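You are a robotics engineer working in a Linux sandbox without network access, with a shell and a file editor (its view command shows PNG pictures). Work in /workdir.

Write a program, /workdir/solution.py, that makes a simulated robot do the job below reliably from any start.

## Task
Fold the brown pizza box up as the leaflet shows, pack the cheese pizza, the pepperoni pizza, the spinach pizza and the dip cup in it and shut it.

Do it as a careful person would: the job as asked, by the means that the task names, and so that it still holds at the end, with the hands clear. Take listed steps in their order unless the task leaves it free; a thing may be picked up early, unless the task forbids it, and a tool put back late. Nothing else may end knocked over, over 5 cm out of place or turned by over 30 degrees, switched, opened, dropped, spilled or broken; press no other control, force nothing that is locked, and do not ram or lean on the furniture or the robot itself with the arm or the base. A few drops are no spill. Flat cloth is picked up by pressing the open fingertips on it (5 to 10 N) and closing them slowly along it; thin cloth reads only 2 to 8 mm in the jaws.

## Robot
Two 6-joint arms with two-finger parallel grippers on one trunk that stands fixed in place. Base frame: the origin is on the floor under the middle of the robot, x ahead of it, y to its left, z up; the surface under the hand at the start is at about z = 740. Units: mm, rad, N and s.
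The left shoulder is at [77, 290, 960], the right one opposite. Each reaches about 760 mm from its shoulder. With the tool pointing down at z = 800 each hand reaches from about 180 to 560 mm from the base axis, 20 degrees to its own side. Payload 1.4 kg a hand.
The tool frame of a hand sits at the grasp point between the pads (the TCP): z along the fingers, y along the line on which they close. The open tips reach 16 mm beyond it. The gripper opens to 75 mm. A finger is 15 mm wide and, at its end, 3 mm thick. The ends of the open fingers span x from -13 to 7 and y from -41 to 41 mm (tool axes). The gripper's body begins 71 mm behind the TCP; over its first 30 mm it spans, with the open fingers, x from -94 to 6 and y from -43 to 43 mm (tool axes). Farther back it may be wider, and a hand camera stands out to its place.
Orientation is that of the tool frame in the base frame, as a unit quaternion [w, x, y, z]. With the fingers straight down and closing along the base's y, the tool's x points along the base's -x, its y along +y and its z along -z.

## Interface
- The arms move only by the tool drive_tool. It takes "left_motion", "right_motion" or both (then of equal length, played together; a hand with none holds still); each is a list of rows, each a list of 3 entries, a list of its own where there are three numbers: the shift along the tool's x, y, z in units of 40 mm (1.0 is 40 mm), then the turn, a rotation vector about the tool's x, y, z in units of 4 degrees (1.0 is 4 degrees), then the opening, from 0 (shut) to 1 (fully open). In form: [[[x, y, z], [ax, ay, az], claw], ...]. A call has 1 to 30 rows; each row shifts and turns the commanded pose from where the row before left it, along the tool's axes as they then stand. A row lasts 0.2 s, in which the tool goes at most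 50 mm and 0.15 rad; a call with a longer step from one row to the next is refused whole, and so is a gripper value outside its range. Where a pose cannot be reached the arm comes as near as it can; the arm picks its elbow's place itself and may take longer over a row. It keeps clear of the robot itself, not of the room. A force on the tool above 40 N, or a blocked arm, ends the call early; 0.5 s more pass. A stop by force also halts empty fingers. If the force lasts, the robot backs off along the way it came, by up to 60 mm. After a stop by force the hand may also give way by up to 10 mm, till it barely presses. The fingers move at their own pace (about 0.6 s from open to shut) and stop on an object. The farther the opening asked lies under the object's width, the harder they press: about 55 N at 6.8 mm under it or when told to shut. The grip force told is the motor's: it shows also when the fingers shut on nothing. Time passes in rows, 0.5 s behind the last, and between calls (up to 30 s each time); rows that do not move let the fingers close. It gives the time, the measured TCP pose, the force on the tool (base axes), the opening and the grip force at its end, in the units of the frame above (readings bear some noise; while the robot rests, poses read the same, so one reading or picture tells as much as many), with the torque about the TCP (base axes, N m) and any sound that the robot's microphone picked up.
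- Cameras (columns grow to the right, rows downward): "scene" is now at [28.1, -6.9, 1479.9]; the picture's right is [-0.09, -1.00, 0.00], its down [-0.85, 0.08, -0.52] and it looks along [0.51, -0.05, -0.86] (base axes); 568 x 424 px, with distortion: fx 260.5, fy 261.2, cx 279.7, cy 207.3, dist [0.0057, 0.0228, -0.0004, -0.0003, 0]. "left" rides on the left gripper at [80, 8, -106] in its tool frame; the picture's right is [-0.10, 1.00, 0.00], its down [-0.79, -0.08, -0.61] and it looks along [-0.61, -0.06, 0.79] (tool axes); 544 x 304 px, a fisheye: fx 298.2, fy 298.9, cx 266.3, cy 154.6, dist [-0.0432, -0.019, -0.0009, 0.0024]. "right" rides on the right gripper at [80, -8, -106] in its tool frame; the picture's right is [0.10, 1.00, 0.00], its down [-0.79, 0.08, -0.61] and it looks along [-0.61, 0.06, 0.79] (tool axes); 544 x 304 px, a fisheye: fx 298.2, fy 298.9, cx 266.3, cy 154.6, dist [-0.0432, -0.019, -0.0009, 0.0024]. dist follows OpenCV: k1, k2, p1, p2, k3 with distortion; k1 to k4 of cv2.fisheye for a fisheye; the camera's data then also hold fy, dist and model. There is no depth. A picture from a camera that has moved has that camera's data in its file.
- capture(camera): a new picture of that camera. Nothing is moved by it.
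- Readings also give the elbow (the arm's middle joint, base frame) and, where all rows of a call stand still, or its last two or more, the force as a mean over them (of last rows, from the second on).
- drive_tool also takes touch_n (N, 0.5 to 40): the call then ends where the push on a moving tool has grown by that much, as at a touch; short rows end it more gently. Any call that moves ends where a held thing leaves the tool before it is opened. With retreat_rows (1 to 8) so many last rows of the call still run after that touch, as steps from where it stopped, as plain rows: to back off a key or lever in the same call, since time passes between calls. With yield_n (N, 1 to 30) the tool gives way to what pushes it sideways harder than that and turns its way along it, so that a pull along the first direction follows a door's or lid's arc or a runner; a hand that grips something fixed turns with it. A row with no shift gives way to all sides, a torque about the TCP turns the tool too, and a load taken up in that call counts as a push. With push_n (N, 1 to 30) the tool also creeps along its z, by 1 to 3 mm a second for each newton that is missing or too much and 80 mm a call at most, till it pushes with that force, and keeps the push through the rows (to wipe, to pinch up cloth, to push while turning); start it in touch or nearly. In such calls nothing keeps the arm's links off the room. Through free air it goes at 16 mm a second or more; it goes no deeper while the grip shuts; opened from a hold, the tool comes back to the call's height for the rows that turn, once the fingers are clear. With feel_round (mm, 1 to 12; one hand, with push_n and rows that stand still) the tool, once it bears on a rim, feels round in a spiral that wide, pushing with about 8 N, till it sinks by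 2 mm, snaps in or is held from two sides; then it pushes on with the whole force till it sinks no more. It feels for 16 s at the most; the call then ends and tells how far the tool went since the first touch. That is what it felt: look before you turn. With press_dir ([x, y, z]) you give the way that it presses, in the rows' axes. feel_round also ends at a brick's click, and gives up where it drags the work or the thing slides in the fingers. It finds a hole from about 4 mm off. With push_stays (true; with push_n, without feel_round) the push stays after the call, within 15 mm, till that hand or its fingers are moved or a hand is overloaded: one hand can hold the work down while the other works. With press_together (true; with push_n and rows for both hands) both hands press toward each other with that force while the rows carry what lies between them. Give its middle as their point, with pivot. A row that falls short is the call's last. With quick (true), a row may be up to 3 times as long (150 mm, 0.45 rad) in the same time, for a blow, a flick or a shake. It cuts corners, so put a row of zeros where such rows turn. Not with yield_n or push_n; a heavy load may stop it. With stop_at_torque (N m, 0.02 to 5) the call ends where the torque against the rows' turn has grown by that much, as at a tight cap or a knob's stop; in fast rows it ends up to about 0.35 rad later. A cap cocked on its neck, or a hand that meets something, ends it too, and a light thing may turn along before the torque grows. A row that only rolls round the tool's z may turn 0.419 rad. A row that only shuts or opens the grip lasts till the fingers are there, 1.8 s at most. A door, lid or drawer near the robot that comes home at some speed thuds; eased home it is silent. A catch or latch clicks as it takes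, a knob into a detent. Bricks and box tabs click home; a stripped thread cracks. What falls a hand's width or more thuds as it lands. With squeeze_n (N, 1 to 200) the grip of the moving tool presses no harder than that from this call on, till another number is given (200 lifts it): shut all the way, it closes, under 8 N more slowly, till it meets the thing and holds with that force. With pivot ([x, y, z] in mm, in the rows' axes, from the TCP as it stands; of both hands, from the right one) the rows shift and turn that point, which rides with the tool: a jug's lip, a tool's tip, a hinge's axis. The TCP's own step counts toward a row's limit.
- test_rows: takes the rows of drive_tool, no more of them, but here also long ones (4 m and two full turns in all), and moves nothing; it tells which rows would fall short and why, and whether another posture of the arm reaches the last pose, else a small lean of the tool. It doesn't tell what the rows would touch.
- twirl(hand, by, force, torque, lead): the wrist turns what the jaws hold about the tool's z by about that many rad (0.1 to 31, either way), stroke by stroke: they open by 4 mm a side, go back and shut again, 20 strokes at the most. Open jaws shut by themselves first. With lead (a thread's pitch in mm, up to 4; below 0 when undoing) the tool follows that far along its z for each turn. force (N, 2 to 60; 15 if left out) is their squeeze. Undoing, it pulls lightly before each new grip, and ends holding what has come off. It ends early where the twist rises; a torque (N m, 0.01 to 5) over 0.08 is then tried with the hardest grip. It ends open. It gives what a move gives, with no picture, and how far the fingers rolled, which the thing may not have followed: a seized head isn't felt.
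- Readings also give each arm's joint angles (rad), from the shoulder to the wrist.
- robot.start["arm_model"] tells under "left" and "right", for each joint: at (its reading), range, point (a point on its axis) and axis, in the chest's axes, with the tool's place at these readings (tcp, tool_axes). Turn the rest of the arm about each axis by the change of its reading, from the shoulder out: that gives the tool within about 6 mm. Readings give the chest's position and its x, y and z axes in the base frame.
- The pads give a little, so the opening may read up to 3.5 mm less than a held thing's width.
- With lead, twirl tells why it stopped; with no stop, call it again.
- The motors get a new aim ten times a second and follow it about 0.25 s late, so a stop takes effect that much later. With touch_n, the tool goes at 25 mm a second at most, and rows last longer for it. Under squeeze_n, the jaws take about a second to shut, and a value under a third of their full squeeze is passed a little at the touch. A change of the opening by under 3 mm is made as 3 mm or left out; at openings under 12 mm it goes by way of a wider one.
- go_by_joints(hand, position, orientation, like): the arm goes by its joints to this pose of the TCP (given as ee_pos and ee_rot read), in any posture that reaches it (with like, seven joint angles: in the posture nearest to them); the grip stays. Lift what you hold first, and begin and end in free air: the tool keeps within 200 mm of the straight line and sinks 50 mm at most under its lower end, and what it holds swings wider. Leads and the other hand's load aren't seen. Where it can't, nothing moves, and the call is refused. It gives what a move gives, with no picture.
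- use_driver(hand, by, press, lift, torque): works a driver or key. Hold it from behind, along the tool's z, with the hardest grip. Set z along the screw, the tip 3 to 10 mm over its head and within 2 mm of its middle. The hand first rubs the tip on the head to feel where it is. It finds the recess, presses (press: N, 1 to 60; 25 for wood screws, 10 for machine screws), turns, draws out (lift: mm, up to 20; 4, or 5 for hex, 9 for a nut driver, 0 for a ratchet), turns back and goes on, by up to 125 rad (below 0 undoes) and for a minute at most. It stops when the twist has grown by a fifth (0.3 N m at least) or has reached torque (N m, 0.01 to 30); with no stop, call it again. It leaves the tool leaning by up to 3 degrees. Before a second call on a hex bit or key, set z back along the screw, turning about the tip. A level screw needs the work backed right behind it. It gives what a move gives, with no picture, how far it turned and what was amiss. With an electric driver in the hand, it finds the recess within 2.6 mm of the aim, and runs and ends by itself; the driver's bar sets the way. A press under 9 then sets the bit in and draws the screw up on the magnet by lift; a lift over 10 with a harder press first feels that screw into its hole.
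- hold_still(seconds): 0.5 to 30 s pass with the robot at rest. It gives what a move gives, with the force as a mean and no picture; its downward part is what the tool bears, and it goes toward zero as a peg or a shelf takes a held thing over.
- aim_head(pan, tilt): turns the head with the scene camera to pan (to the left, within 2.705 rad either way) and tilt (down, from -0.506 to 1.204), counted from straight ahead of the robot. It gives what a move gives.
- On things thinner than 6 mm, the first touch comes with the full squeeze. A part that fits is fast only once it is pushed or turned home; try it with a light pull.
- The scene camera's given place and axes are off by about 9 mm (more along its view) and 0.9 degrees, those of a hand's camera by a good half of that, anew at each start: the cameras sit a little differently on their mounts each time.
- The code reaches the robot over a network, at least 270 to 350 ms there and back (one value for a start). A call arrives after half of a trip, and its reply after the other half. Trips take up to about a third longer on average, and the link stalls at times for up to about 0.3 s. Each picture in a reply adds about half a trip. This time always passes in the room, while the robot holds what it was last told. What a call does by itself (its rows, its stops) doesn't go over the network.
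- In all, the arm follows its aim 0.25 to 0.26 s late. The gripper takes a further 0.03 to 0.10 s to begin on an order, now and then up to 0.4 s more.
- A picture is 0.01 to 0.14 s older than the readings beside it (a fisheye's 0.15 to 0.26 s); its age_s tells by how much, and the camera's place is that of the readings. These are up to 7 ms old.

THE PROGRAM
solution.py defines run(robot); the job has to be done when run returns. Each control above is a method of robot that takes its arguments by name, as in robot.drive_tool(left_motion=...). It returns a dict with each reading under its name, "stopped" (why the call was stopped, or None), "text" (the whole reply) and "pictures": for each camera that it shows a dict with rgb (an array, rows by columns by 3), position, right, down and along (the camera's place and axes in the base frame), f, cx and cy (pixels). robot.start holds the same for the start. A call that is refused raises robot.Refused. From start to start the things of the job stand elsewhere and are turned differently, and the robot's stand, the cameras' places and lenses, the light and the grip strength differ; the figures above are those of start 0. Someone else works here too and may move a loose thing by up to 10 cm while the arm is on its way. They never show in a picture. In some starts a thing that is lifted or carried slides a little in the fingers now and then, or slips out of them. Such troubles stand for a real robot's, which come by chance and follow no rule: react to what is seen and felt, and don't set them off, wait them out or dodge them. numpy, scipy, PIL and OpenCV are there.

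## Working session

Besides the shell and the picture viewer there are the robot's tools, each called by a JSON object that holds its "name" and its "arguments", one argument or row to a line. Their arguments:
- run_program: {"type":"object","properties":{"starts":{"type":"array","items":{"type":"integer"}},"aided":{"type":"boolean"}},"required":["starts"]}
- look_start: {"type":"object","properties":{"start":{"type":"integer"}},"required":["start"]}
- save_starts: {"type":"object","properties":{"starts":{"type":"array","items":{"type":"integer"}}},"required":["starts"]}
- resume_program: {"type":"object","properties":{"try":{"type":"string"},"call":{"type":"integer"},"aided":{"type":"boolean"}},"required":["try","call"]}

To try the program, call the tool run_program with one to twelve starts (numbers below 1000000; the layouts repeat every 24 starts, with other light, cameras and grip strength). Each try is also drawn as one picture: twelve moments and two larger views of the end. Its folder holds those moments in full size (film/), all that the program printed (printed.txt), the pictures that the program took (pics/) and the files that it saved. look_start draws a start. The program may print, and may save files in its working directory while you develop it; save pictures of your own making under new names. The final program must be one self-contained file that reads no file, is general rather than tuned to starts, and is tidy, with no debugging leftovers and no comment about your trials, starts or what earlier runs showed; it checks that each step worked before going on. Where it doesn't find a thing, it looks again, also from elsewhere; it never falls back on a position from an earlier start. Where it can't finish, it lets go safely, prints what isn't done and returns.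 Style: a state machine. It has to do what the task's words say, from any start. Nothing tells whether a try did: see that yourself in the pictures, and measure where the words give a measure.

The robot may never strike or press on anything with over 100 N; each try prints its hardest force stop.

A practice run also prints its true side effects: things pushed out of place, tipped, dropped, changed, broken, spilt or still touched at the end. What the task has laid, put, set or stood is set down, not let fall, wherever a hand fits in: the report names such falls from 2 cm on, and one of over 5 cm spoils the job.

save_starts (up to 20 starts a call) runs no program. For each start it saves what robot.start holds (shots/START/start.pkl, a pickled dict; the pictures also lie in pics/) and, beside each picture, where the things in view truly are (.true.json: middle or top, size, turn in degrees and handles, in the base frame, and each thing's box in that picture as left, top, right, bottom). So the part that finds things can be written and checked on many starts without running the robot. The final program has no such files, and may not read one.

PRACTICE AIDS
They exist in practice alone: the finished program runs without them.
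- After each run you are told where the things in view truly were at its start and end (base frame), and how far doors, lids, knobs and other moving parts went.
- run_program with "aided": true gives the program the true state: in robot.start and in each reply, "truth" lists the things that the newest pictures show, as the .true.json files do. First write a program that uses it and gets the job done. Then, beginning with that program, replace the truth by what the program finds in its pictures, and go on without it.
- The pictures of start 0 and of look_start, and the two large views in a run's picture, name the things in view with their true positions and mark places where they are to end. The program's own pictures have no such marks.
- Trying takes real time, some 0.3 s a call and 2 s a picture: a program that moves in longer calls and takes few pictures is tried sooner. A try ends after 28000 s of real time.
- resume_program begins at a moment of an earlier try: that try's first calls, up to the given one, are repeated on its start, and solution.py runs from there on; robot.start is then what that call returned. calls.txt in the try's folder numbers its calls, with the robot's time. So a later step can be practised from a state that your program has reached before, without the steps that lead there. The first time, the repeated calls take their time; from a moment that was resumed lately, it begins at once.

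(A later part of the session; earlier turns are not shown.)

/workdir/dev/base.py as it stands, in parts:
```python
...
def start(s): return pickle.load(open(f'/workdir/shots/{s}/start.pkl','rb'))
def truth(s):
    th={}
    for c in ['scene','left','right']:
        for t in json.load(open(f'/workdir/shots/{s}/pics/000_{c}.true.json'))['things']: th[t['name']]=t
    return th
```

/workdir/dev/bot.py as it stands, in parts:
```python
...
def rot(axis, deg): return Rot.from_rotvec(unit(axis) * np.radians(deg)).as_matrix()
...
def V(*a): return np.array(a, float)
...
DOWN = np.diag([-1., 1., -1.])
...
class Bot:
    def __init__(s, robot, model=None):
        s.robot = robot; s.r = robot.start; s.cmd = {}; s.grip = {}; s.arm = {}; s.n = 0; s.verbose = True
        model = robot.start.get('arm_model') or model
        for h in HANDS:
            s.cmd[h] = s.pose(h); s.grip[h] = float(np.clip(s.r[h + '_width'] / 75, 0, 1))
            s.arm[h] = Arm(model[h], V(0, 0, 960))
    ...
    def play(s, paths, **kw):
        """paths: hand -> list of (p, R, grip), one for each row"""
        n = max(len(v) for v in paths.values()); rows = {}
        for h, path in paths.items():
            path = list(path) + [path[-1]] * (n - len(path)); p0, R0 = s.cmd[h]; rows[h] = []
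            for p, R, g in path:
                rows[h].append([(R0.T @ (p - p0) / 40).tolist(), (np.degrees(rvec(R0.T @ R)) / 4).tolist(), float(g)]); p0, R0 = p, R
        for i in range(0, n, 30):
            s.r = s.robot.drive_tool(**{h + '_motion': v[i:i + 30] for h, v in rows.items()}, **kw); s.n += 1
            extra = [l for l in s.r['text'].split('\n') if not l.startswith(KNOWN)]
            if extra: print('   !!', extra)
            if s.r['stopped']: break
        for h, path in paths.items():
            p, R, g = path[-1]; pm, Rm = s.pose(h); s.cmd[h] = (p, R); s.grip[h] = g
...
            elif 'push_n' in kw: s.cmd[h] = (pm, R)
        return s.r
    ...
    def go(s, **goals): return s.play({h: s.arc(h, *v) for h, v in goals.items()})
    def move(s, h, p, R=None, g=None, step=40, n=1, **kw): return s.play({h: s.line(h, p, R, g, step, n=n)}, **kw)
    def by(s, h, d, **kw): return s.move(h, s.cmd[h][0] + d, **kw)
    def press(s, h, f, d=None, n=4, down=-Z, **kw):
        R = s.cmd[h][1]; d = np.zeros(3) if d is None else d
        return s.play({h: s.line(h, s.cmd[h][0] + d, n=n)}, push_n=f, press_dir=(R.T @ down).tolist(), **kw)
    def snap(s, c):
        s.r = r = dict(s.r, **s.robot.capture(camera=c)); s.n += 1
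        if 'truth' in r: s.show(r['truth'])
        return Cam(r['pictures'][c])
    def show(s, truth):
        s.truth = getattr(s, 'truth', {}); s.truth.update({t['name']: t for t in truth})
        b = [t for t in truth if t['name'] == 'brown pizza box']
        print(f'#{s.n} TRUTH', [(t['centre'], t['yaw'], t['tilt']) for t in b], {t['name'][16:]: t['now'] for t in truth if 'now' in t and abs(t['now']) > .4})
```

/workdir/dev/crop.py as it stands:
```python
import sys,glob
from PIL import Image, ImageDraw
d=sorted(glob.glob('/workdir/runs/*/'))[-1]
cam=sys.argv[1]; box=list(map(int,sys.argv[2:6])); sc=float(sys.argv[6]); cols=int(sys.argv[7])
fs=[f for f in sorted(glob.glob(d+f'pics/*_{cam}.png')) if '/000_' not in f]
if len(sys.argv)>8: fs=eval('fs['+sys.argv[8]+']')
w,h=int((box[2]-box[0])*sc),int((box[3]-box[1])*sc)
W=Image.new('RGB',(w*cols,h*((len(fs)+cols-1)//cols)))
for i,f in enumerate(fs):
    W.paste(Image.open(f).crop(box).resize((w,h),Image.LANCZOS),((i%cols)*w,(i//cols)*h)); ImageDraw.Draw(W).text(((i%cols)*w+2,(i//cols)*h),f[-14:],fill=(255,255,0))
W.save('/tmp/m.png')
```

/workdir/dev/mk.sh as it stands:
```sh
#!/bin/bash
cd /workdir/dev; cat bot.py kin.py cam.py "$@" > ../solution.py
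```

View /tmp/a.png

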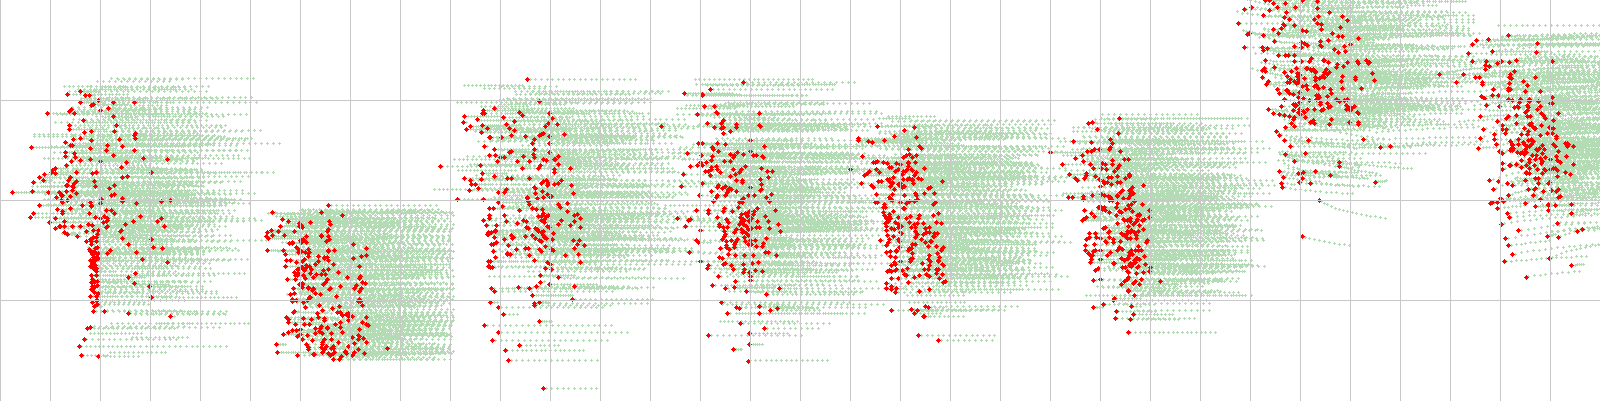

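```bash
cd /workdir/dev; python3 - <<'E'
s=open('bot.py').read()
s=s.replace("""            if s.verbose: print(""","""            s.log.append((h, p, R, kw, {k: v for k, v in s.r.items() if k.startswith(h)})); pickle.dump(s.log, open('log.pkl', 'wb'))
            if s.verbose: print(""")
s=s.replace("s.n = 0;","s.n = 0; s.log = [];")
open('bot.py','w').write(s)
E
cat > e4.py <<'E'
def run(robot):
    b = Bot(robot); b.show(robot.start['truth'])
    t = b.truth['brown pizza box']; c = V(*t['centre'][:2], 740); B = rot(Z, t['yaw'])
    W = lambda x, y, z: c + B @ V(x, y, z)
    Rl = rot(Z, -62) @ rot(Y, -35) @ DOWN
    Rr = rot(B @ Y, -5) @ B @ rot(Z, 90) @ DOWN      # closing line along box x ; tool +y = -x
    tcp = lambda tip, w=75: tip - Rr @ V(0, w / 2, 16)
    b.verbose = False
    b.go(left=(V(320, 110, 790), Rl, 1.))
    b.go(right=(tcp(W(-141, -30, 40)), Rr, 1.))
    b.by('right', -30 * Z); b.verbose = True
    b.press('right', 2, n=10)
    w = 62
    b.by('right', 0 * Z, g=w / 75, n=3, squeeze_n=20); b.snap('left')
    def rock(a, sign=-1, dz=0, **kw):
        p, R = b.cmd['right']; piv = p + R @ V(0, sign * w / 2, 16) + dz * Z
        Q = rot(B @ Y, a); b.move('right', piv - Q @ R @ V(0, sign * w / 2, 16), Q @ R, **kw)
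    rock(2, 1, -3, n=3)
    b.press('right', 12, n=6)
    b.by('right', 0 * Z, g=0, n=3, squeeze_n=6); b.snap('left')
    for a in (2, 2, 3, 5, 8, 8, 8):
        rock(a, n=3); b.snap('left')
    b.by('right', 0 * Z, g=1, n=3); b.snap('left')
E
./mk.sh e4.py
```

```text
(no output)
```

{"name": "run_program", "arguments": {
  "starts": [4],
  "aided": true
}}

```text
start 4: the program ran to its end; ended at 40 s after 26 calls; force stops 0; side effects: pizza box left side is still touched; picture: runs/015_start4/film.png
truly, at the start (base frame, mm): brown pizza box middle [466.0, -72.0, 741.0], turned 5.0 degrees; cheese pizza middle [469.0, 381.0, 760.0], turned -53.0 degrees; brown pizza box inside top [466.0, -70.0, 743.0], turned 5.0 degrees; pepperoni pizza middle [594.0, -483.0, 760.0], turned 113.0 degrees; spinach pizza middle [548.0, 441.0, 760.0], turned 27.0 degrees; dip cup middle [498.0, -454.0, 762.0], turned 73.0 degrees; brown pizza box left front ear middle [362.0, -204.0, 741.0], turned to -0.0 degrees (shut 90.0, open 0.0); brown pizza box left side middle [351.0, -82.0, 741.0], turned to 0.0 degrees (shut 90.0, open 0.0); brown pizza box front wall middle [477.0, -192.0, 741.0], turned to -0.0 degrees (shut 90.0, open 0.0); brown pizza box wall top middle [479.0, -219.0, 741.0], turned to -0.0 degrees (shut 90.0, open 0.0); brown pizza box inner wall middle [482.0, -246.0, 741.0], turned to 0.0 degrees (shut 90.0, open 0.0); brown pizza box left back ear middle [340.0, 37.0, 741.0], turned to 0.0 degrees (shut 90.0, open 0.0); brown pizza box right front ear middle [592.0, -183.0, 741.0], turned to -0.0 degrees (shut 90.0, open 0.0); brown pizza box back wall middle [454.0, 49.0, 741.0], turned to -0.0 degrees (shut 90.0, open 0.0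); brown pizza box right side middle [581.0, -61.0, 741.0], turned to 0.0 degrees (shut 90.0, open 0.0); brown pizza box lid flap middle [433.0, 274.0, 741.0], turned to 0.0 degrees (shut 90.0, open 0.0)
truly, at the end (base frame, mm): brown pizza box middle [483.0, -70.0, 742.0], turned 7.0 degrees; cheese pizza middle [469.0, 381.0, 760.0], turned -53.0 degrees; brown pizza box inside top [483.0, -68.0, 743.0], turned 7.0 degrees; pepperoni pizza middle [594.0, -483.0, 760.0], turned 113.0 degrees; spinach pizza middle [548.0, 441.0, 760.0], turned 27.0 degrees; dip cup middle [498.0, -454.0, 762.0], turned 73.0 degrees; brown pizza box left side middle [368.0, -85.0, 741.0], turned to -0.0 degrees (shut 90.0, open 0.0); brown pizza box left lid wing middle [348.0, 154.0, 742.0], turned to 0.1 degrees (shut 90.0, open 0.0); brown pizza box left back ear middle [353.0, 35.0, 742.0], turned to 0.0 degrees (shut 90.0, open 0.0); brown pizza box left front ear middle [383.0, -206.0, 742.0], turned to 0.0 degrees (shut 90.0, open 0.0); brown pizza box lid middle [453.0, 164.0, 742.0], turned to -0.0 degrees (shut 90.0, open 0.0); brown pizza box front wall middle [498.0, -190.0, 742.0], turned to 0.1 degrees (shut 90.0, open 0.0); brown pizza box back wall middle [468.0, 50.0, 742.0], turned to 0.0 degrees (shut 90.0, open 0.0); brown pizza box wall top middle [501.0, -217.0, 742.0], turned to -0.0 degrees (shut 90.0, open 0.0); brown pizza box inner wall middle [505.0, -244.0, 742.0], turned to -0.0 degrees (shut 90.0, open 0.0); brown pizza box lid flap middle [439.0, 274.0, 742.0], turned to 0.0 degrees (shut 90.0, open 0.0)
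truly, parts that move: brown pizza box left front ear turns from 90 (shut) to 0 (open) degrees: -0 at the start, -0 to -0 on the way, 0 at the end; brown pizza box left side turns from 90 (shut) to 0 (open) degrees: 0 at the start, 0 to 0.3 on the way, -0 at the end; brown pizza box front wall turns from 90 (shut) to 0 (open) degrees: -0 at the start, -0 to 0.1 on the way, 0.1 at the end; brown pizza box wall top turns from 90 (shut) to 0 (open) degrees: -0 at the start, -0 to -0 on the way, -0 at the end; brown pizza box inner wall turns from 90 (shut) to 0 (open) degrees: 0 at the start, 0 to 0 on the way, -0 at the end; brown pizza box left back ear turns from 90 (shut) to 0 (open) degrees: 0 at the start, 0 to 0 on the way, 0 at the end; brown pizza box right front ear turns from 90 (shut) to 0 (open) degrees: -0 at the start, -0 to -0 on the way, -0 at the end; brown pizza box back wall turns from 90 (shut) to 0 (open) degrees: -0 at the start, -0 to -0 on the way, 0 at the end
#0 TRUTH [([466.0, -72.0, 741.0], 5.0, 0)] {}
#4 t=10.3 right at [ 362.7 -111.1  762.1] err [-1.3 -0.1 -7.1] rot [ 0.4  0.2 -0.4] F [ 0.8 -0.5  3. ] w 75.0 0.0 
#5 t=12.1 right at [ 363.3 -110.7  760.8] err [ 0.6  0.4 -1.3] rot [ 0.3  0.3 -0.4] F [-3.3 -2.5  1.7] w 62.1 0.2 
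#6 TRUTH [([471.0, -71.0, 742.0], 6.0, 0)] {}
#7 t=14.1 right at [ 365.1 -111.3  757.6] err [ 1.8 -0.3 -0.5] rot [ 0.3 -0.5 -0.7] F [-4.5 -2.   1.7] w 62.1 0.1 
#8 t=16.1 right at [ 365.  -111.4  756.9] err [ 1.7 -0.4 -1.2] rot [ 0.  -0.1 -0.5] F [ 1.5  3.5 11.9] w 61.9 0.0 
#9 t=22.3 right at [ 359.4 -112.1  755.7] err [-5.6 -0.7 -1.2] rot [-0.3  1.  -0.5] F [-4.1 -1.1 11.2] w 45.1 4.4 
#10 TRUTH [([473.0, -71.0, 741.0], 6.0, 0)] {}
#11 t=24.8 right at [ 362.  -112.4  756.3] err [-3.5 -1.  -1.7] rot [-0.5  0.5 -0.7] F [-5.4 -0.3 10.2] w 39.1 5.2 
#12 TRUTH [([479.0, -70.0, 742.0], 7.0, 0)] {}
#13 t=27.3 right at [ 363.4 -112.5  757.9] err [-2.7 -1.2 -1.2] rot [-0.4  0.2 -0.5] F [-2.7  2.2  7.3] w 22.8 0.3 
#14 TRUTH [([480.0, -70.0, 742.0], 7.0, 0)] {}
#15 t=29.2 right at [ 365.2 -112.6  758. ] err [-1.8 -1.4 -2.7] rot [-0.3 -0.1 -0.8] F [-4.5 -2.   4. ] w 0.0 15.2 
#16 TRUTH [([480.0, -70.0, 741.0], 7.0, 0)] {}
#17 t=31.1 right at [ 370.7 -110.8  759.4] err [ 2.   0.3 -3.8] rot [ 0.3 -1.2 -0.3] F [-4.4 -3.1  1.4] w 0.0 16.0 
#18 TRUTH [([481.0, -70.0, 742.0], 7.0, 0)] {}
#19 t=33.0 right at [ 376.  -109.5  761.7] err [ 4.2  1.3 -5.2] rot [ 0.2 -1.6 -0.6] F [-4.1 -1.9  1.8] w 0.0 15.8 
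#20 TRUTH [([481.0, -70.0, 742.0], 7.0, 0)] {}
#21 t=35.0 right at [ 380.4 -109.1  764.7] err [ 5.   1.4 -5.4] rot [ 0.2 -1.6 -0.4] F [-4.9 -2.7  0.6] w 0.0 16.1 
#22 TRUTH [([481.0, -70.0, 742.0], 7.0, 0)] {}
#23 t=36.9 right at [ 381.9 -109.7  766.5] err [ 2.4  0.4 -6.3] rot [ 0.1 -1.9 -0.2] F [-7.6 -3.9  2. ] w 0.0 16.1 
#24 TRUTH [([481.0, -70.0, 742.0], 7.0, 0)] {}
#25 t=39.2 right at [ 368.5 -111.9  778.8] err [-11.   -1.8   6. ] rot [-0.9  2.  -1.5] F [5.5 5.2 9.1] w 74.1 0.1 
#26 TRUTH [([483.0, -70.0, 742.0], 7.0, 0)] {}
```

```bash
cd /workdir/dev; python3 crop.py left 190 140 340 260 2 5
```

```text
(no output)
```

View /tmp/m.png

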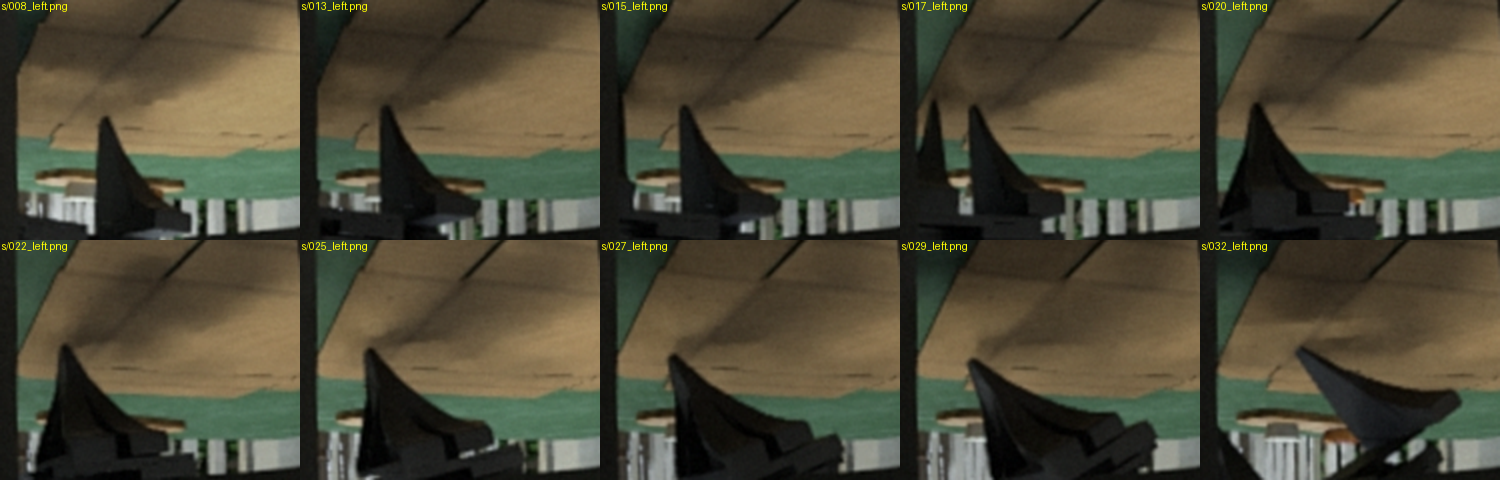

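```bash
cd /workdir; ls; cat dev/bot.py dev/kin.py dev/cam.py dev/base.py dev/mk.sh dev/last.sh dev/crop.py
```

```text
dev
pics
runs
shots
solution.py
start0
import time, pickle
import numpy as np, cv2
from scipy.spatial.transform import Rotation as Rot
np.set_printoptions(precision=1, suppress=True, linewidth=200)

def unit(v):
    v = np.asarray(v, float); return v / np.linalg.norm(v)
def quat_R(q): return Rot.from_quat([q[1], q[2], q[3], q[0]]).as_matrix()
def R_quat(R):
    q = Rot.from_matrix(R).as_quat(); return [float(q[3]), float(q[0]), float(q[1]), float(q[2])]
def rot(axis, deg): return Rot.from_rotvec(unit(axis) * np.radians(deg)).as_matrix()
def rvec(R): return Rot.from_matrix(R).as_rotvec()
def rmat(w): return Rot.from_rotvec(w).as_matrix()
def V(*a): return np.array(a, float)
X, Y, Z = np.eye(3)
DOWN = np.diag([-1., 1., -1.])
HANDS = ('left', 'right')
def frame(z, x):
    z = unit(z); x = unit(np.asarray(x, float) - z * np.dot(x, z)); return np.c_[x, np.cross(z, x), z]
KNOWN = ('clock', 'left_', 'right_', 'chest', 'head pan', 'left joints allow', 'right joints allow', 'stops so far')

class Bot:
    def __init__(s, robot, model=None):
        s.robot = robot; s.r = robot.start; s.cmd = {}; s.grip = {}; s.arm = {}; s.n = 0; s.log = []; s.verbose = True
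        model = robot.start.get('arm_model') or model
        for h in HANDS:
            s.cmd[h] = s.pose(h); s.grip[h] = float(np.clip(s.r[h + '_width'] / 75, 0, 1))
            s.arm[h] = Arm(model[h], V(0, 0, 960))
    def pose(s, h): return np.array(s.r[h + '_ee_pos'], float), quat_R(s.r[h + '_ee_rot'])
    def q(s, h): return np.array(s.r[h + '_joint angles'])[Arm.USED]
    def F(s, h): return np.array(s.r[h + '_force'])
    def play(s, paths, **kw):
        """paths: hand -> list of (p, R, grip), one for each row"""
        n = max(len(v) for v in paths.values()); rows = {}
        for h, path in paths.items():
            path = list(path) + [path[-1]] * (n - len(path)); p0, R0 = s.cmd[h]; rows[h] = []
            for p, R, g in path:
                rows[h].append([(R0.T @ (p - p0) / 40).tolist(), (np.degrees(rvec(R0.T @ R)) / 4).tolist(), float(g)]); p0, R0 = p, R
        for i in range(0, n, 30):
            s.r = s.robot.drive_tool(**{h + '_motion': v[i:i + 30] for h, v in rows.items()}, **kw); s.n += 1
            extra = [l for l in s.r['text'].split('\n') if not l.startswith(KNOWN)]
            if extra: print('   !!', extra)
            if s.r['stopped']: break
        for h, path in paths.items():
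            p, R, g = path[-1]; pm, Rm = s.pose(h); s.cmd[h] = (p, R); s.grip[h] = g
            s.log.append((h, p, R, kw, {k: v for k, v in s.r.items() if k.startswith(h)})); pickle.dump(s.log, open('log.pkl', 'wb'))
            if s.verbose: print(f'#{s.n} t={s.r["clock"]}', h, 'at', pm, 'err', pm - p, 'rot', np.degrees(rvec(Rm @ R.T)), 'F', s.F(h), 'w', s.r[h + '_width'], s.r[h + '_finger_force'], s.r['stopped'] or '')
            if s.r['stopped'] or any('short' in l for l in extra): s.cmd[h] = (pm, Rm)
            elif 'push_n' in kw: s.cmd[h] = (pm, R)
        return s.r
    def line(s, h, p, R=None, g=None, step=40, turn=.13, n=1, frm=None):
        p0, R0 = frm or s.cmd[h]; p = np.array(p, float); R = R0 if R is None else R; g = s.grip[h] if g is None else g
        w = rvec(R @ R0.T); n = max(n, int(np.ceil(max(np.linalg.norm(p - p0) / step, np.linalg.norm(w) / turn))))
        return [(p0 + (p - p0) * k / n, rmat(w * k / n) @ R0, g) for k in range(1, n + 1)]
    def arc(s, h, p, R, g=None):
        A = s.arm[h]; g = s.grip[h] if g is None else g; p = np.array(p, float)
        q0, _ = A.ik(*s.cmd[h], s.q(h), margin=0); q1, e = A.ik(p, R)
        if e > 1: print('   unreachable', h, p, e)
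        for n in range(1, 200):
            P = [A.fk(q0 + (q1 - q0) * k / n) for k in range(n + 1)]
            if all(np.linalg.norm(a[0] - b[0]) < 42 and np.linalg.norm(rvec(a[1].T @ b[1])) < .135 for a, b in zip(P, P[1:])): break
        return [(a, b, g) for a, b in P[1:]]
    def go(s, **goals): return s.play({h: s.arc(h, *v) for h, v in goals.items()})
    def move(s, h, p, R=None, g=None, step=40, n=1, **kw): return s.play({h: s.line(h, p, R, g, step, n=n)}, **kw)
    def by(s, h, d, **kw): return s.move(h, s.cmd[h][0] + d, **kw)
    def press(s, h, f, d=None, n=4, down=-Z, **kw):
        R = s.cmd[h][1]; d = np.zeros(3) if d is None else d
        return s.play({h: s.line(h, s.cmd[h][0] + d, n=n)}, push_n=f, press_dir=(R.T @ down).tolist(), **kw)
    def snap(s, c):
        s.r = r = dict(s.r, **s.robot.capture(camera=c)); s.n += 1
        if 'truth' in r: s.show(r['truth'])
        return Cam(r['pictures'][c])
    def show(s, truth):
        s.truth = getattr(s, 'truth', {}); s.truth.update({t['name']: t for t in truth})
        b = [t for t in truth if t['name'] == 'brown pizza box']
        print(f'#{s.n} TRUTH', [(t['centre'], t['yaw'], t['tilt']) for t in b], {t['name'][16:]: t['now'] for t in truth if 'now' in t and abs(t['now']) > .4})
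class Arm:
    """Kinematics of one arm from the model that the robot tells."""
    USED = [0, 1, 3, 4, 5, 6]
    def __init__(s, model, chest):
        u = s.USED
        s.at = np.array(model['at'])[u]; s.lo, s.hi = np.array(model['range'])[u].T
        s.point = np.array(model['point'])[u] + chest
        s.axis = np.array([unit(model['axis'][i]) for i in u])
        s.tcp = np.array(model['tcp']) + chest
        U, _, V = np.linalg.svd(np.array(model['tool_axes']).T); s.R0 = U @ V
        s.K = [np.cross(np.eye(3), a) for a in s.axis]; s.K2 = [k @ k for k in s.K]
    def fk(s, q, full=False):
        R = np.eye(3); t = np.zeros(3); pts = []; axs = []
        for i in range(6):
            pts.append(R @ s.point[i] + t); axs.append(R @ s.axis[i])
            a = q[i] - s.at[i]; Ri = np.eye(3) + np.sin(a) * s.K[i] + (1 - np.cos(a)) * s.K2[i]
            t = t + R @ (s.point[i] - Ri @ s.point[i]); R = R @ Ri
        p = R @ s.tcp + t
        if full: return p, R @ s.R0, np.array(pts), np.array(axs)
        return p, R @ s.R0
    def jac(s, q):
        p, R, pts, axs = s.fk(q, True)
        return p, R, np.r_[np.cross(axs, p - pts).T, axs.T]
    def ik(s, p, R, q=None, margin=0.03, it=40):
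        q = np.array([0, .4, 1.7, 1.0, 1.57, 0] if q is None else q, float); W = np.array([1, 1, 1, 200, 200, 200.])
        for k in range(it):
            pk, Rk, J = s.jac(q)
            e = np.r_[p - pk, rvec(R @ Rk.T)] * W; err = np.linalg.norm(e)
            if err < .1: break
            J = J * W[:, None]; d = np.linalg.solve(J.T @ J + 30 * np.eye(6), J.T @ e)
            q = np.clip(q + d * min(1, .4 / np.abs(d).max()), s.lo + margin, s.hi - margin)
        return q, err
class Cam:
    def __init__(s, pic):
        s.rgb = pic.get('rgb'); s.p = np.array(pic['position'], float)
        U, _, V = np.linalg.svd(np.c_[pic['right'], pic['down'], pic['along']]); s.R = U @ V
        s.f = np.array([pic['f'], pic.get('fy', pic['f'])]); s.c = np.array([pic['cx'], pic['cy']])
        s.k = np.array(pic.get('dist', [0] * 5), float); s.fish = pic.get('model') == 'fisheye'
    def pixels(s, C):
        C = np.asarray(C, float); k = s.k
        if s.fish:
            r = np.hypot(C[..., 0], C[..., 1]) + 1e-9; t = np.minimum(np.arctan2(r, C[..., 2]), 1.45); t2 = t * t
            uv = C[..., :2] * (t * (1 + t2 * (k[0] + t2 * (k[1] + t2 * (k[2] + t2 * k[3])))) / r)[..., None]
        else:
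            z = np.maximum(C[..., 2], 1e-3); x = C[..., 0] / z; y = C[..., 1] / z; r2 = x * x + y * y
            g = 1 + r2 * (k[0] + r2 * (k[1] + r2 * k[4]))
            uv = np.stack([x * g + 2 * k[2] * x * y + k[3] * (r2 + 2 * x * x), y * g + k[2] * (r2 + 2 * y * y) + 2 * k[3] * x * y], -1)
        return uv * s.f + s.c
    def project(s, P): return s.pixels((np.asarray(P, float) - s.p) @ s.R)
    def rays(s, uv):
        uv = np.asarray(uv, float); sh = uv.shape[:-1]; K = np.array([[s.f[0], 0, s.c[0]], [0, s.f[1], s.c[1]], [0, 0, 1]])
        if s.fish:
            d = (uv - s.c) / s.f; td = np.linalg.norm(d, axis=-1) + 1e-9; t = td.copy(); k = s.k
            for _ in range(12):
                t2 = t * t; t = np.minimum(td / (1 + t2 * (k[0] + t2 * (k[1] + t2 * (k[2] + t2 * k[3])))), 1.45)
            v = np.concatenate([d * (np.sin(t) / td)[..., None], np.cos(t)[..., None]], -1)
        else:
            n = cv2.undistortPoints(uv.reshape(-1, 1, 2), K, s.k).reshape(sh + (2,))
            v = np.concatenate([n, np.ones(sh + (1,))], -1); v /= np.linalg.norm(v, axis=-1, keepdims=True)
        return v @ s.R.T
    def on_plane(s, uv, z):
        v = s.rays(uv); return s.p + v * ((z - s.p[2]) / v[..., 2])[..., None]
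    def warp(s, P):
        uv = s.project(P).astype(np.float32)
        return cv2.remap(s.rgb, uv[..., 0], uv[..., 1], cv2.INTER_LINEAR)
import json, glob
from PIL import Image
for f in ['bot.py','kin.py','cam.py']: exec(open('/workdir/dev/'+f).read())
def loadpic(f):
    d=json.load(open(f.replace('.png','.json'))); d['rgb']=np.array(Image.open(f).convert('RGB')); return d
def start(s): return pickle.load(open(f'/workdir/shots/{s}/start.pkl','rb'))
def truth(s):
    th={}
    for c in ['scene','left','right']:
        for t in json.load(open(f'/workdir/shots/{s}/pics/000_{c}.true.json'))['things']: th[t['name']]=t
    return th
#!/bin/bash
cd /workdir/dev; cat bot.py kin.py cam.py "$@" > ../solution.py
#!/bin/bash
# montage of the pictures of the last run: cols scale [from] [to]
d=$(ls -d /workdir/runs/*/ | tail -1); cd $d/pics; echo $d
python3 /workdir/dev/mont.py ${1:-3} ${2:-1} $(ls *.png | grep -v ^000 | tail -n +${3:-1} | head -n ${4:-99})
import sys,glob
from PIL import Image, ImageDraw
d=sorted(glob.glob('/workdir/runs/*/'))[-1]
cam=sys.argv[1]; box=list(map(int,sys.argv[2:6])); sc=float(sys.argv[6]); cols=int(sys.argv[7])
fs=[f for f in sorted(glob.glob(d+f'pics/*_{cam}.png')) if '/000_' not in f]
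if len(sys.argv)>8: fs=eval('fs['+sys.argv[8]+']')
w,h=int((box[2]-box[0])*sc),int((box[3]-box[1])*sc)
W=Image.new('RGB',(w*cols,h*((len(fs)+cols-1)//cols)))
for i,f in enumerate(fs):
    W.paste(Image.open(f).crop(box).resize((w,h),Image.LANCZOS),((i%cols)*w,(i//cols)*h)); ImageDraw.Draw(W).text(((i%cols)*w+2,(i//cols)*h),f[-14:],fill=(255,255,0))
W.save('/tmp/m.png')
```

```bash
cd /workdir; cat dev/e5.py; ls runs; ls runs/015*; cat shots/0/pics/000_scene.true.json | head -c 3000
```

```text
def run(robot):
    b = Bot(robot); b.verbose = False
    b.go(left=(V(200, 600, 950), rot(Z, 50) @ DOWN, 1.), right=(V(420, -250, 880), DOWN, 1.))
    rng = np.random.default_rng(0); A = b.arm['right']; log = []
    while len(log) < 400:
        az = rng.uniform(-10, 75); z = rng.uniform(750, 900)
        R = rot(Z, az) @ rot(Y, -rng.uniform(-30, 60)) @ rot(X, rng.uniform(-45, 45)) @ DOWN @ rot(Z, rng.uniform(-110, 110))
        d = rot(Z, az) @ X
        ps = [V(60, -300, z) + r * d for r in np.arange(440, 140, -12.)]
        qs = []; keep = []; q = None
        for p in ps:
            q, e = A.ik(p, R, q)
            if e < 1: qs.append(q); keep.append(p)
            elif keep: break
        if len(keep) < 8: continue
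        p0, R0 = b.cmd['right']; rows = []
        for p in keep:
            rows.append([(R0.T @ (p - p0) / 40).tolist(), (np.degrees(rvec(R0.T @ R)) / 4).tolist(), 1]); p0, R0 = p, R
        r = robot.test_rows(right_motion=rows)
        log.append((R, keep, qs, r['text']))
    pickle.dump(log, open('selfcol.pkl', 'wb'))
    for l in log[:6]: print(l[3][:250])
003_start4
004_start12
005_start12
006_start2
007_start2
008_start8
009_start4
010_start4
011_start4
012_start5
013_start5
014_start12
015_start4
calls.txt
film
film.png
log.pkl
pics
printed.txt
solution.py
{"time_s": 0.0, "things": [{"name": "brown pizza box", "centre": [489.0, -39.0, 741.0], "size": [183.0, 193.0, 3.0], "yaw": 17.0, "tilt": 0, "foot_top_z": [740.0, 743.0], "box": [237, 175, 311, 238]}, {"name": "cheese pizza", "centre": [430.0, 383.0, 760.0], "size": [55.0, 55.0, 17.0], "yaw": -99.0, "tilt": 0, "foot_top_z": [752.0, 769.0], "box": [128, 220, 149, 238]}, {"name": "brown pizza box inside", "top": [489.0, -37.0, 743.0], "size": [156.0, 156.0], "yaw": 17.0}, {"name": "pepperoni pizza", "centre": [512.0, -386.0, 760.0], "size": [55.0, 55.0, 17.0], "yaw": 147.0, "tilt": 0, "foot_top_z": [752.0, 769.0], "box": [365, 179, 383, 194]}, {"name": "spinach pizza", "centre": [528.0, 368.0, 760.0], "size": [55.0, 55.0, 17.0], "yaw": -19.0, "tilt": 0, "foot_top_z": [752.0, 769.0], "box": [140, 193, 158, 209]}, {"name": "dip cup", "centre": [416.0, -415.0, 762.0], "size": [46.0, 46.0, 20.0], "yaw": 107.0, "tilt": 0, "foot_top_z": [752.0, 772.0], "box": [384, 202, 400, 216]}, {"name": "brown pizza box left lid wing", "centre": [318.0, 160.0, 741.0], "handles": [[302.0, 166.0, 741.0]], "moves": "turns", "axis": [-0.29, 0.96, 0.0], "pivot": [337.0, 162.0, 741.0], "now": 0.0, "shut_open": [90.0, 0.0], "box": [184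, 242, 239, 274]}, {"name": "brown pizza box left back ear", "centre": [344.0, 43.0, 741.0], "handles": [[347.0, 65.0, 741.0]], "moves": "turns", "axis": [0.96, 0.29, 0.0], "pivot": [351.0, 17.0, 741.0], "now": 0.0, "shut_open": [90.0, 0.0], "box": [241, 238, 262, 254]}, {"name": "brown pizza box lid", "centre": [420.0, 187.0, 741.0], "moves": "turns", "axis": [0.96, 0.29, 0.0], "pivot": [447.0, 100.0, 741.0], "now": 0.0, "shut_open": [90.0, 0.0], "box": [170, 197, 241, 264]}, {"name": "brown pizza box back wall", "centre": [454.0, 77.0, 741.0], "moves": "turns", "axis": [0.96, 0.29, 0.0], "pivot": [461.0, 54.0, 741.0], "now": -0.0, "shut_open": [90.0, 0.0], "box": [223, 193, 256, 242]}, {"name": "brown pizza box left side", "centre": [378.0, -72.0, 741.0], "moves": "turns", "axis": [-0.29, 0.96, 0.0], "pivot": [401.0, -65.0, 741.0], "now": 0.0, "shut_open": [90.0, 0.0], "box": [257, 216, 317, 251]}, {"name": "brown pizza box left front ear", "centre": [414.0, -189.0, 741.0], "handles": [[430.0, -208.0, 741.0]], "moves": "turns", "axis": [-0.96, -0.29, 0.0], "pivot": [405.0, -162.0, 741.0], "now": -0.0, "shut_open": [90.0, 0.0], "box": [311, 211, 332, 228]}, {"name": "brown pizza box lid flap", "centre": [388.0, 294.0, 741.0], "handles": [[385.0, 305.0, 741.0]], "moves": "turns", "axis": [0.96, 0.29, 0.0], "pivot": [394.0, 275.0, 741.0], "now": 0.0, "shut_open": [90.0, 0.0], "box": [159, 217, 181, 264]}, {"name": "brown pizza box right lid wing", "centre": [521.0, 221.0, 741.0], "handles": [[530.0, 235.0, 741.0]], "moves": "turns", "axis": [0.29, -0.96, 0.0], "pivot": [504.0, 213.0, 741.0], "now": 0.0, "shut_open": [90.0, 0.0]}, {"name": "brown pizza box right back ear", "centre": [565.0, 110.0, 741.0], "handles": [[555.0, 128.0, 741.0]], "mov
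```

View /workdir/start0/pics/000_scene.png

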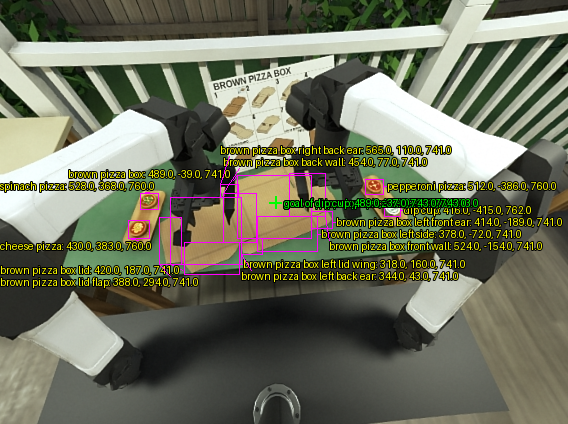

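```bash
cd /workdir; cat runs/015_start4/printed.txt | head -60; sed -n '/^def run/,$p' runs/015_start4/solution.py; ls start0/pics pics | head -30
```

```text
#0 TRUTH [([466.0, -72.0, 741.0], 5.0, 0)] {}
#4 t=10.3 right at [ 362.7 -111.1  762.1] err [-1.3 -0.1 -7.1] rot [ 0.4  0.2 -0.4] F [ 0.8 -0.5  3. ] w 75.0 0.0 
#5 t=12.1 right at [ 363.3 -110.7  760.8] err [ 0.6  0.4 -1.3] rot [ 0.3  0.3 -0.4] F [-3.3 -2.5  1.7] w 62.1 0.2 
#6 TRUTH [([471.0, -71.0, 742.0], 6.0, 0)] {}
#7 t=14.1 right at [ 365.1 -111.3  757.6] err [ 1.8 -0.3 -0.5] rot [ 0.3 -0.5 -0.7] F [-4.5 -2.   1.7] w 62.1 0.1 
#8 t=16.1 right at [ 365.  -111.4  756.9] err [ 1.7 -0.4 -1.2] rot [ 0.  -0.1 -0.5] F [ 1.5  3.5 11.9] w 61.9 0.0 
#9 t=22.3 right at [ 359.4 -112.1  755.7] err [-5.6 -0.7 -1.2] rot [-0.3  1.  -0.5] F [-4.1 -1.1 11.2] w 45.1 4.4 
#10 TRUTH [([473.0, -71.0, 741.0], 6.0, 0)] {}
#11 t=24.8 right at [ 362.  -112.4  756.3] err [-3.5 -1.  -1.7] rot [-0.5  0.5 -0.7] F [-5.4 -0.3 10.2] w 39.1 5.2 
#12 TRUTH [([479.0, -70.0, 742.0], 7.0, 0)] {}
#13 t=27.3 right at [ 363.4 -112.5  757.9] err [-2.7 -1.2 -1.2] rot [-0.4  0.2 -0.5] F [-2.7  2.2  7.3] w 22.8 0.3 
#14 TRUTH [([480.0, -70.0, 742.0], 7.0, 0)] {}
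#15 t=29.2 right at [ 365.2 -112.6  758. ] err [-1.8 -1.4 -2.7] rot [-0.3 -0.1 -0.8] F [-4.5 -2.   4. ] w 0.0 15.2 
#16 TRUTH [([480.0, -70.0, 741.0], 7.0, 0)] {}
#17 t=31.1 right at [ 370.7 -110.8  759.4] err [ 2.   0.3 -3.8] rot [ 0.3 -1.2 -0.3] F [-4.4 -3.1  1.4] w 0.0 16.0 
#18 TRUTH [([481.0, -70.0, 742.0], 7.0, 0)] {}
#19 t=33.0 right at [ 376.  -109.5  761.7] err [ 4.2  1.3 -5.2] rot [ 0.2 -1.6 -0.6] F [-4.1 -1.9  1.8] w 0.0 15.8 
#20 TRUTH [([481.0, -70.0, 742.0], 7.0, 0)] {}
#21 t=35.0 right at [ 380.4 -109.1  764.7] err [ 5.   1.4 -5.4] rot [ 0.2 -1.6 -0.4] F [-4.9 -2.7  0.6] w 0.0 16.1 
#22 TRUTH [([481.0, -70.0, 742.0], 7.0, 0)] {}
#23 t=36.9 right at [ 381.9 -109.7  766.5] err [ 2.4  0.4 -6.3] rot [ 0.1 -1.9 -0.2] F [-7.6 -3.9  2. ] w 0.0 16.1 
#24 TRUTH [([481.0, -70.0, 742.0], 7.0, 0)] {}
#25 t=39.2 right at [ 368.5 -111.9  778.8] err [-11.   -1.8   6. ] rot [-0.9  2.  -1.5] F [5.5 5.2 9.1] w 74.1 0.1 
#26 TRUTH [([483.0, -70.0, 742.0], 7.0, 0)] {}
def run(robot):
    b = Bot(robot); b.show(robot.start['truth'])
    t = b.truth['brown pizza box']; c = V(*t['centre'][:2], 740); B = rot(Z, t['yaw'])
    W = lambda x, y, z: c + B @ V(x, y, z)
    Rl = rot(Z, -62) @ rot(Y, -35) @ DOWN
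    Rr = rot(B @ Y, -5) @ B @ rot(Z, 90) @ DOWN      # closing line along box x ; tool +y = -x
    tcp = lambda tip, w=75: tip - Rr @ V(0, w / 2, 16)
    b.verbose = False
    b.go(left=(V(320, 110, 790), Rl, 1.))
    b.go(right=(tcp(W(-141, -30, 40)), Rr, 1.))
    b.by('right', -30 * Z); b.verbose = True
    b.press('right', 2, n=10)
    w = 62
    b.by('right', 0 * Z, g=w / 75, n=3, squeeze_n=20); b.snap('left')
    def rock(a, sign=-1, dz=0, **kw):
        p, R = b.cmd['right']; piv = p + R @ V(0, sign * w / 2, 16) + dz * Z
        Q = rot(B @ Y, a); b.move('right', piv - Q @ R @ V(0, sign * w / 2, 16), Q @ R, **kw)
    rock(2, 1, -3, n=3)
    b.press('right', 12, n=6)
    b.by('right', 0 * Z, g=0, n=3, squeeze_n=6); b.snap('left')
    for a in (2, 2, 3, 5, 8, 8, 8):
        rock(a, n=3); b.snap('left')
    b.by('right', 0 * Z, g=1, n=3); b.snap('left')
pics:

start0/pics:
000_left.json
000_left.png
000_right.json
000_right.png
000_scene.json
000_scene.png
```

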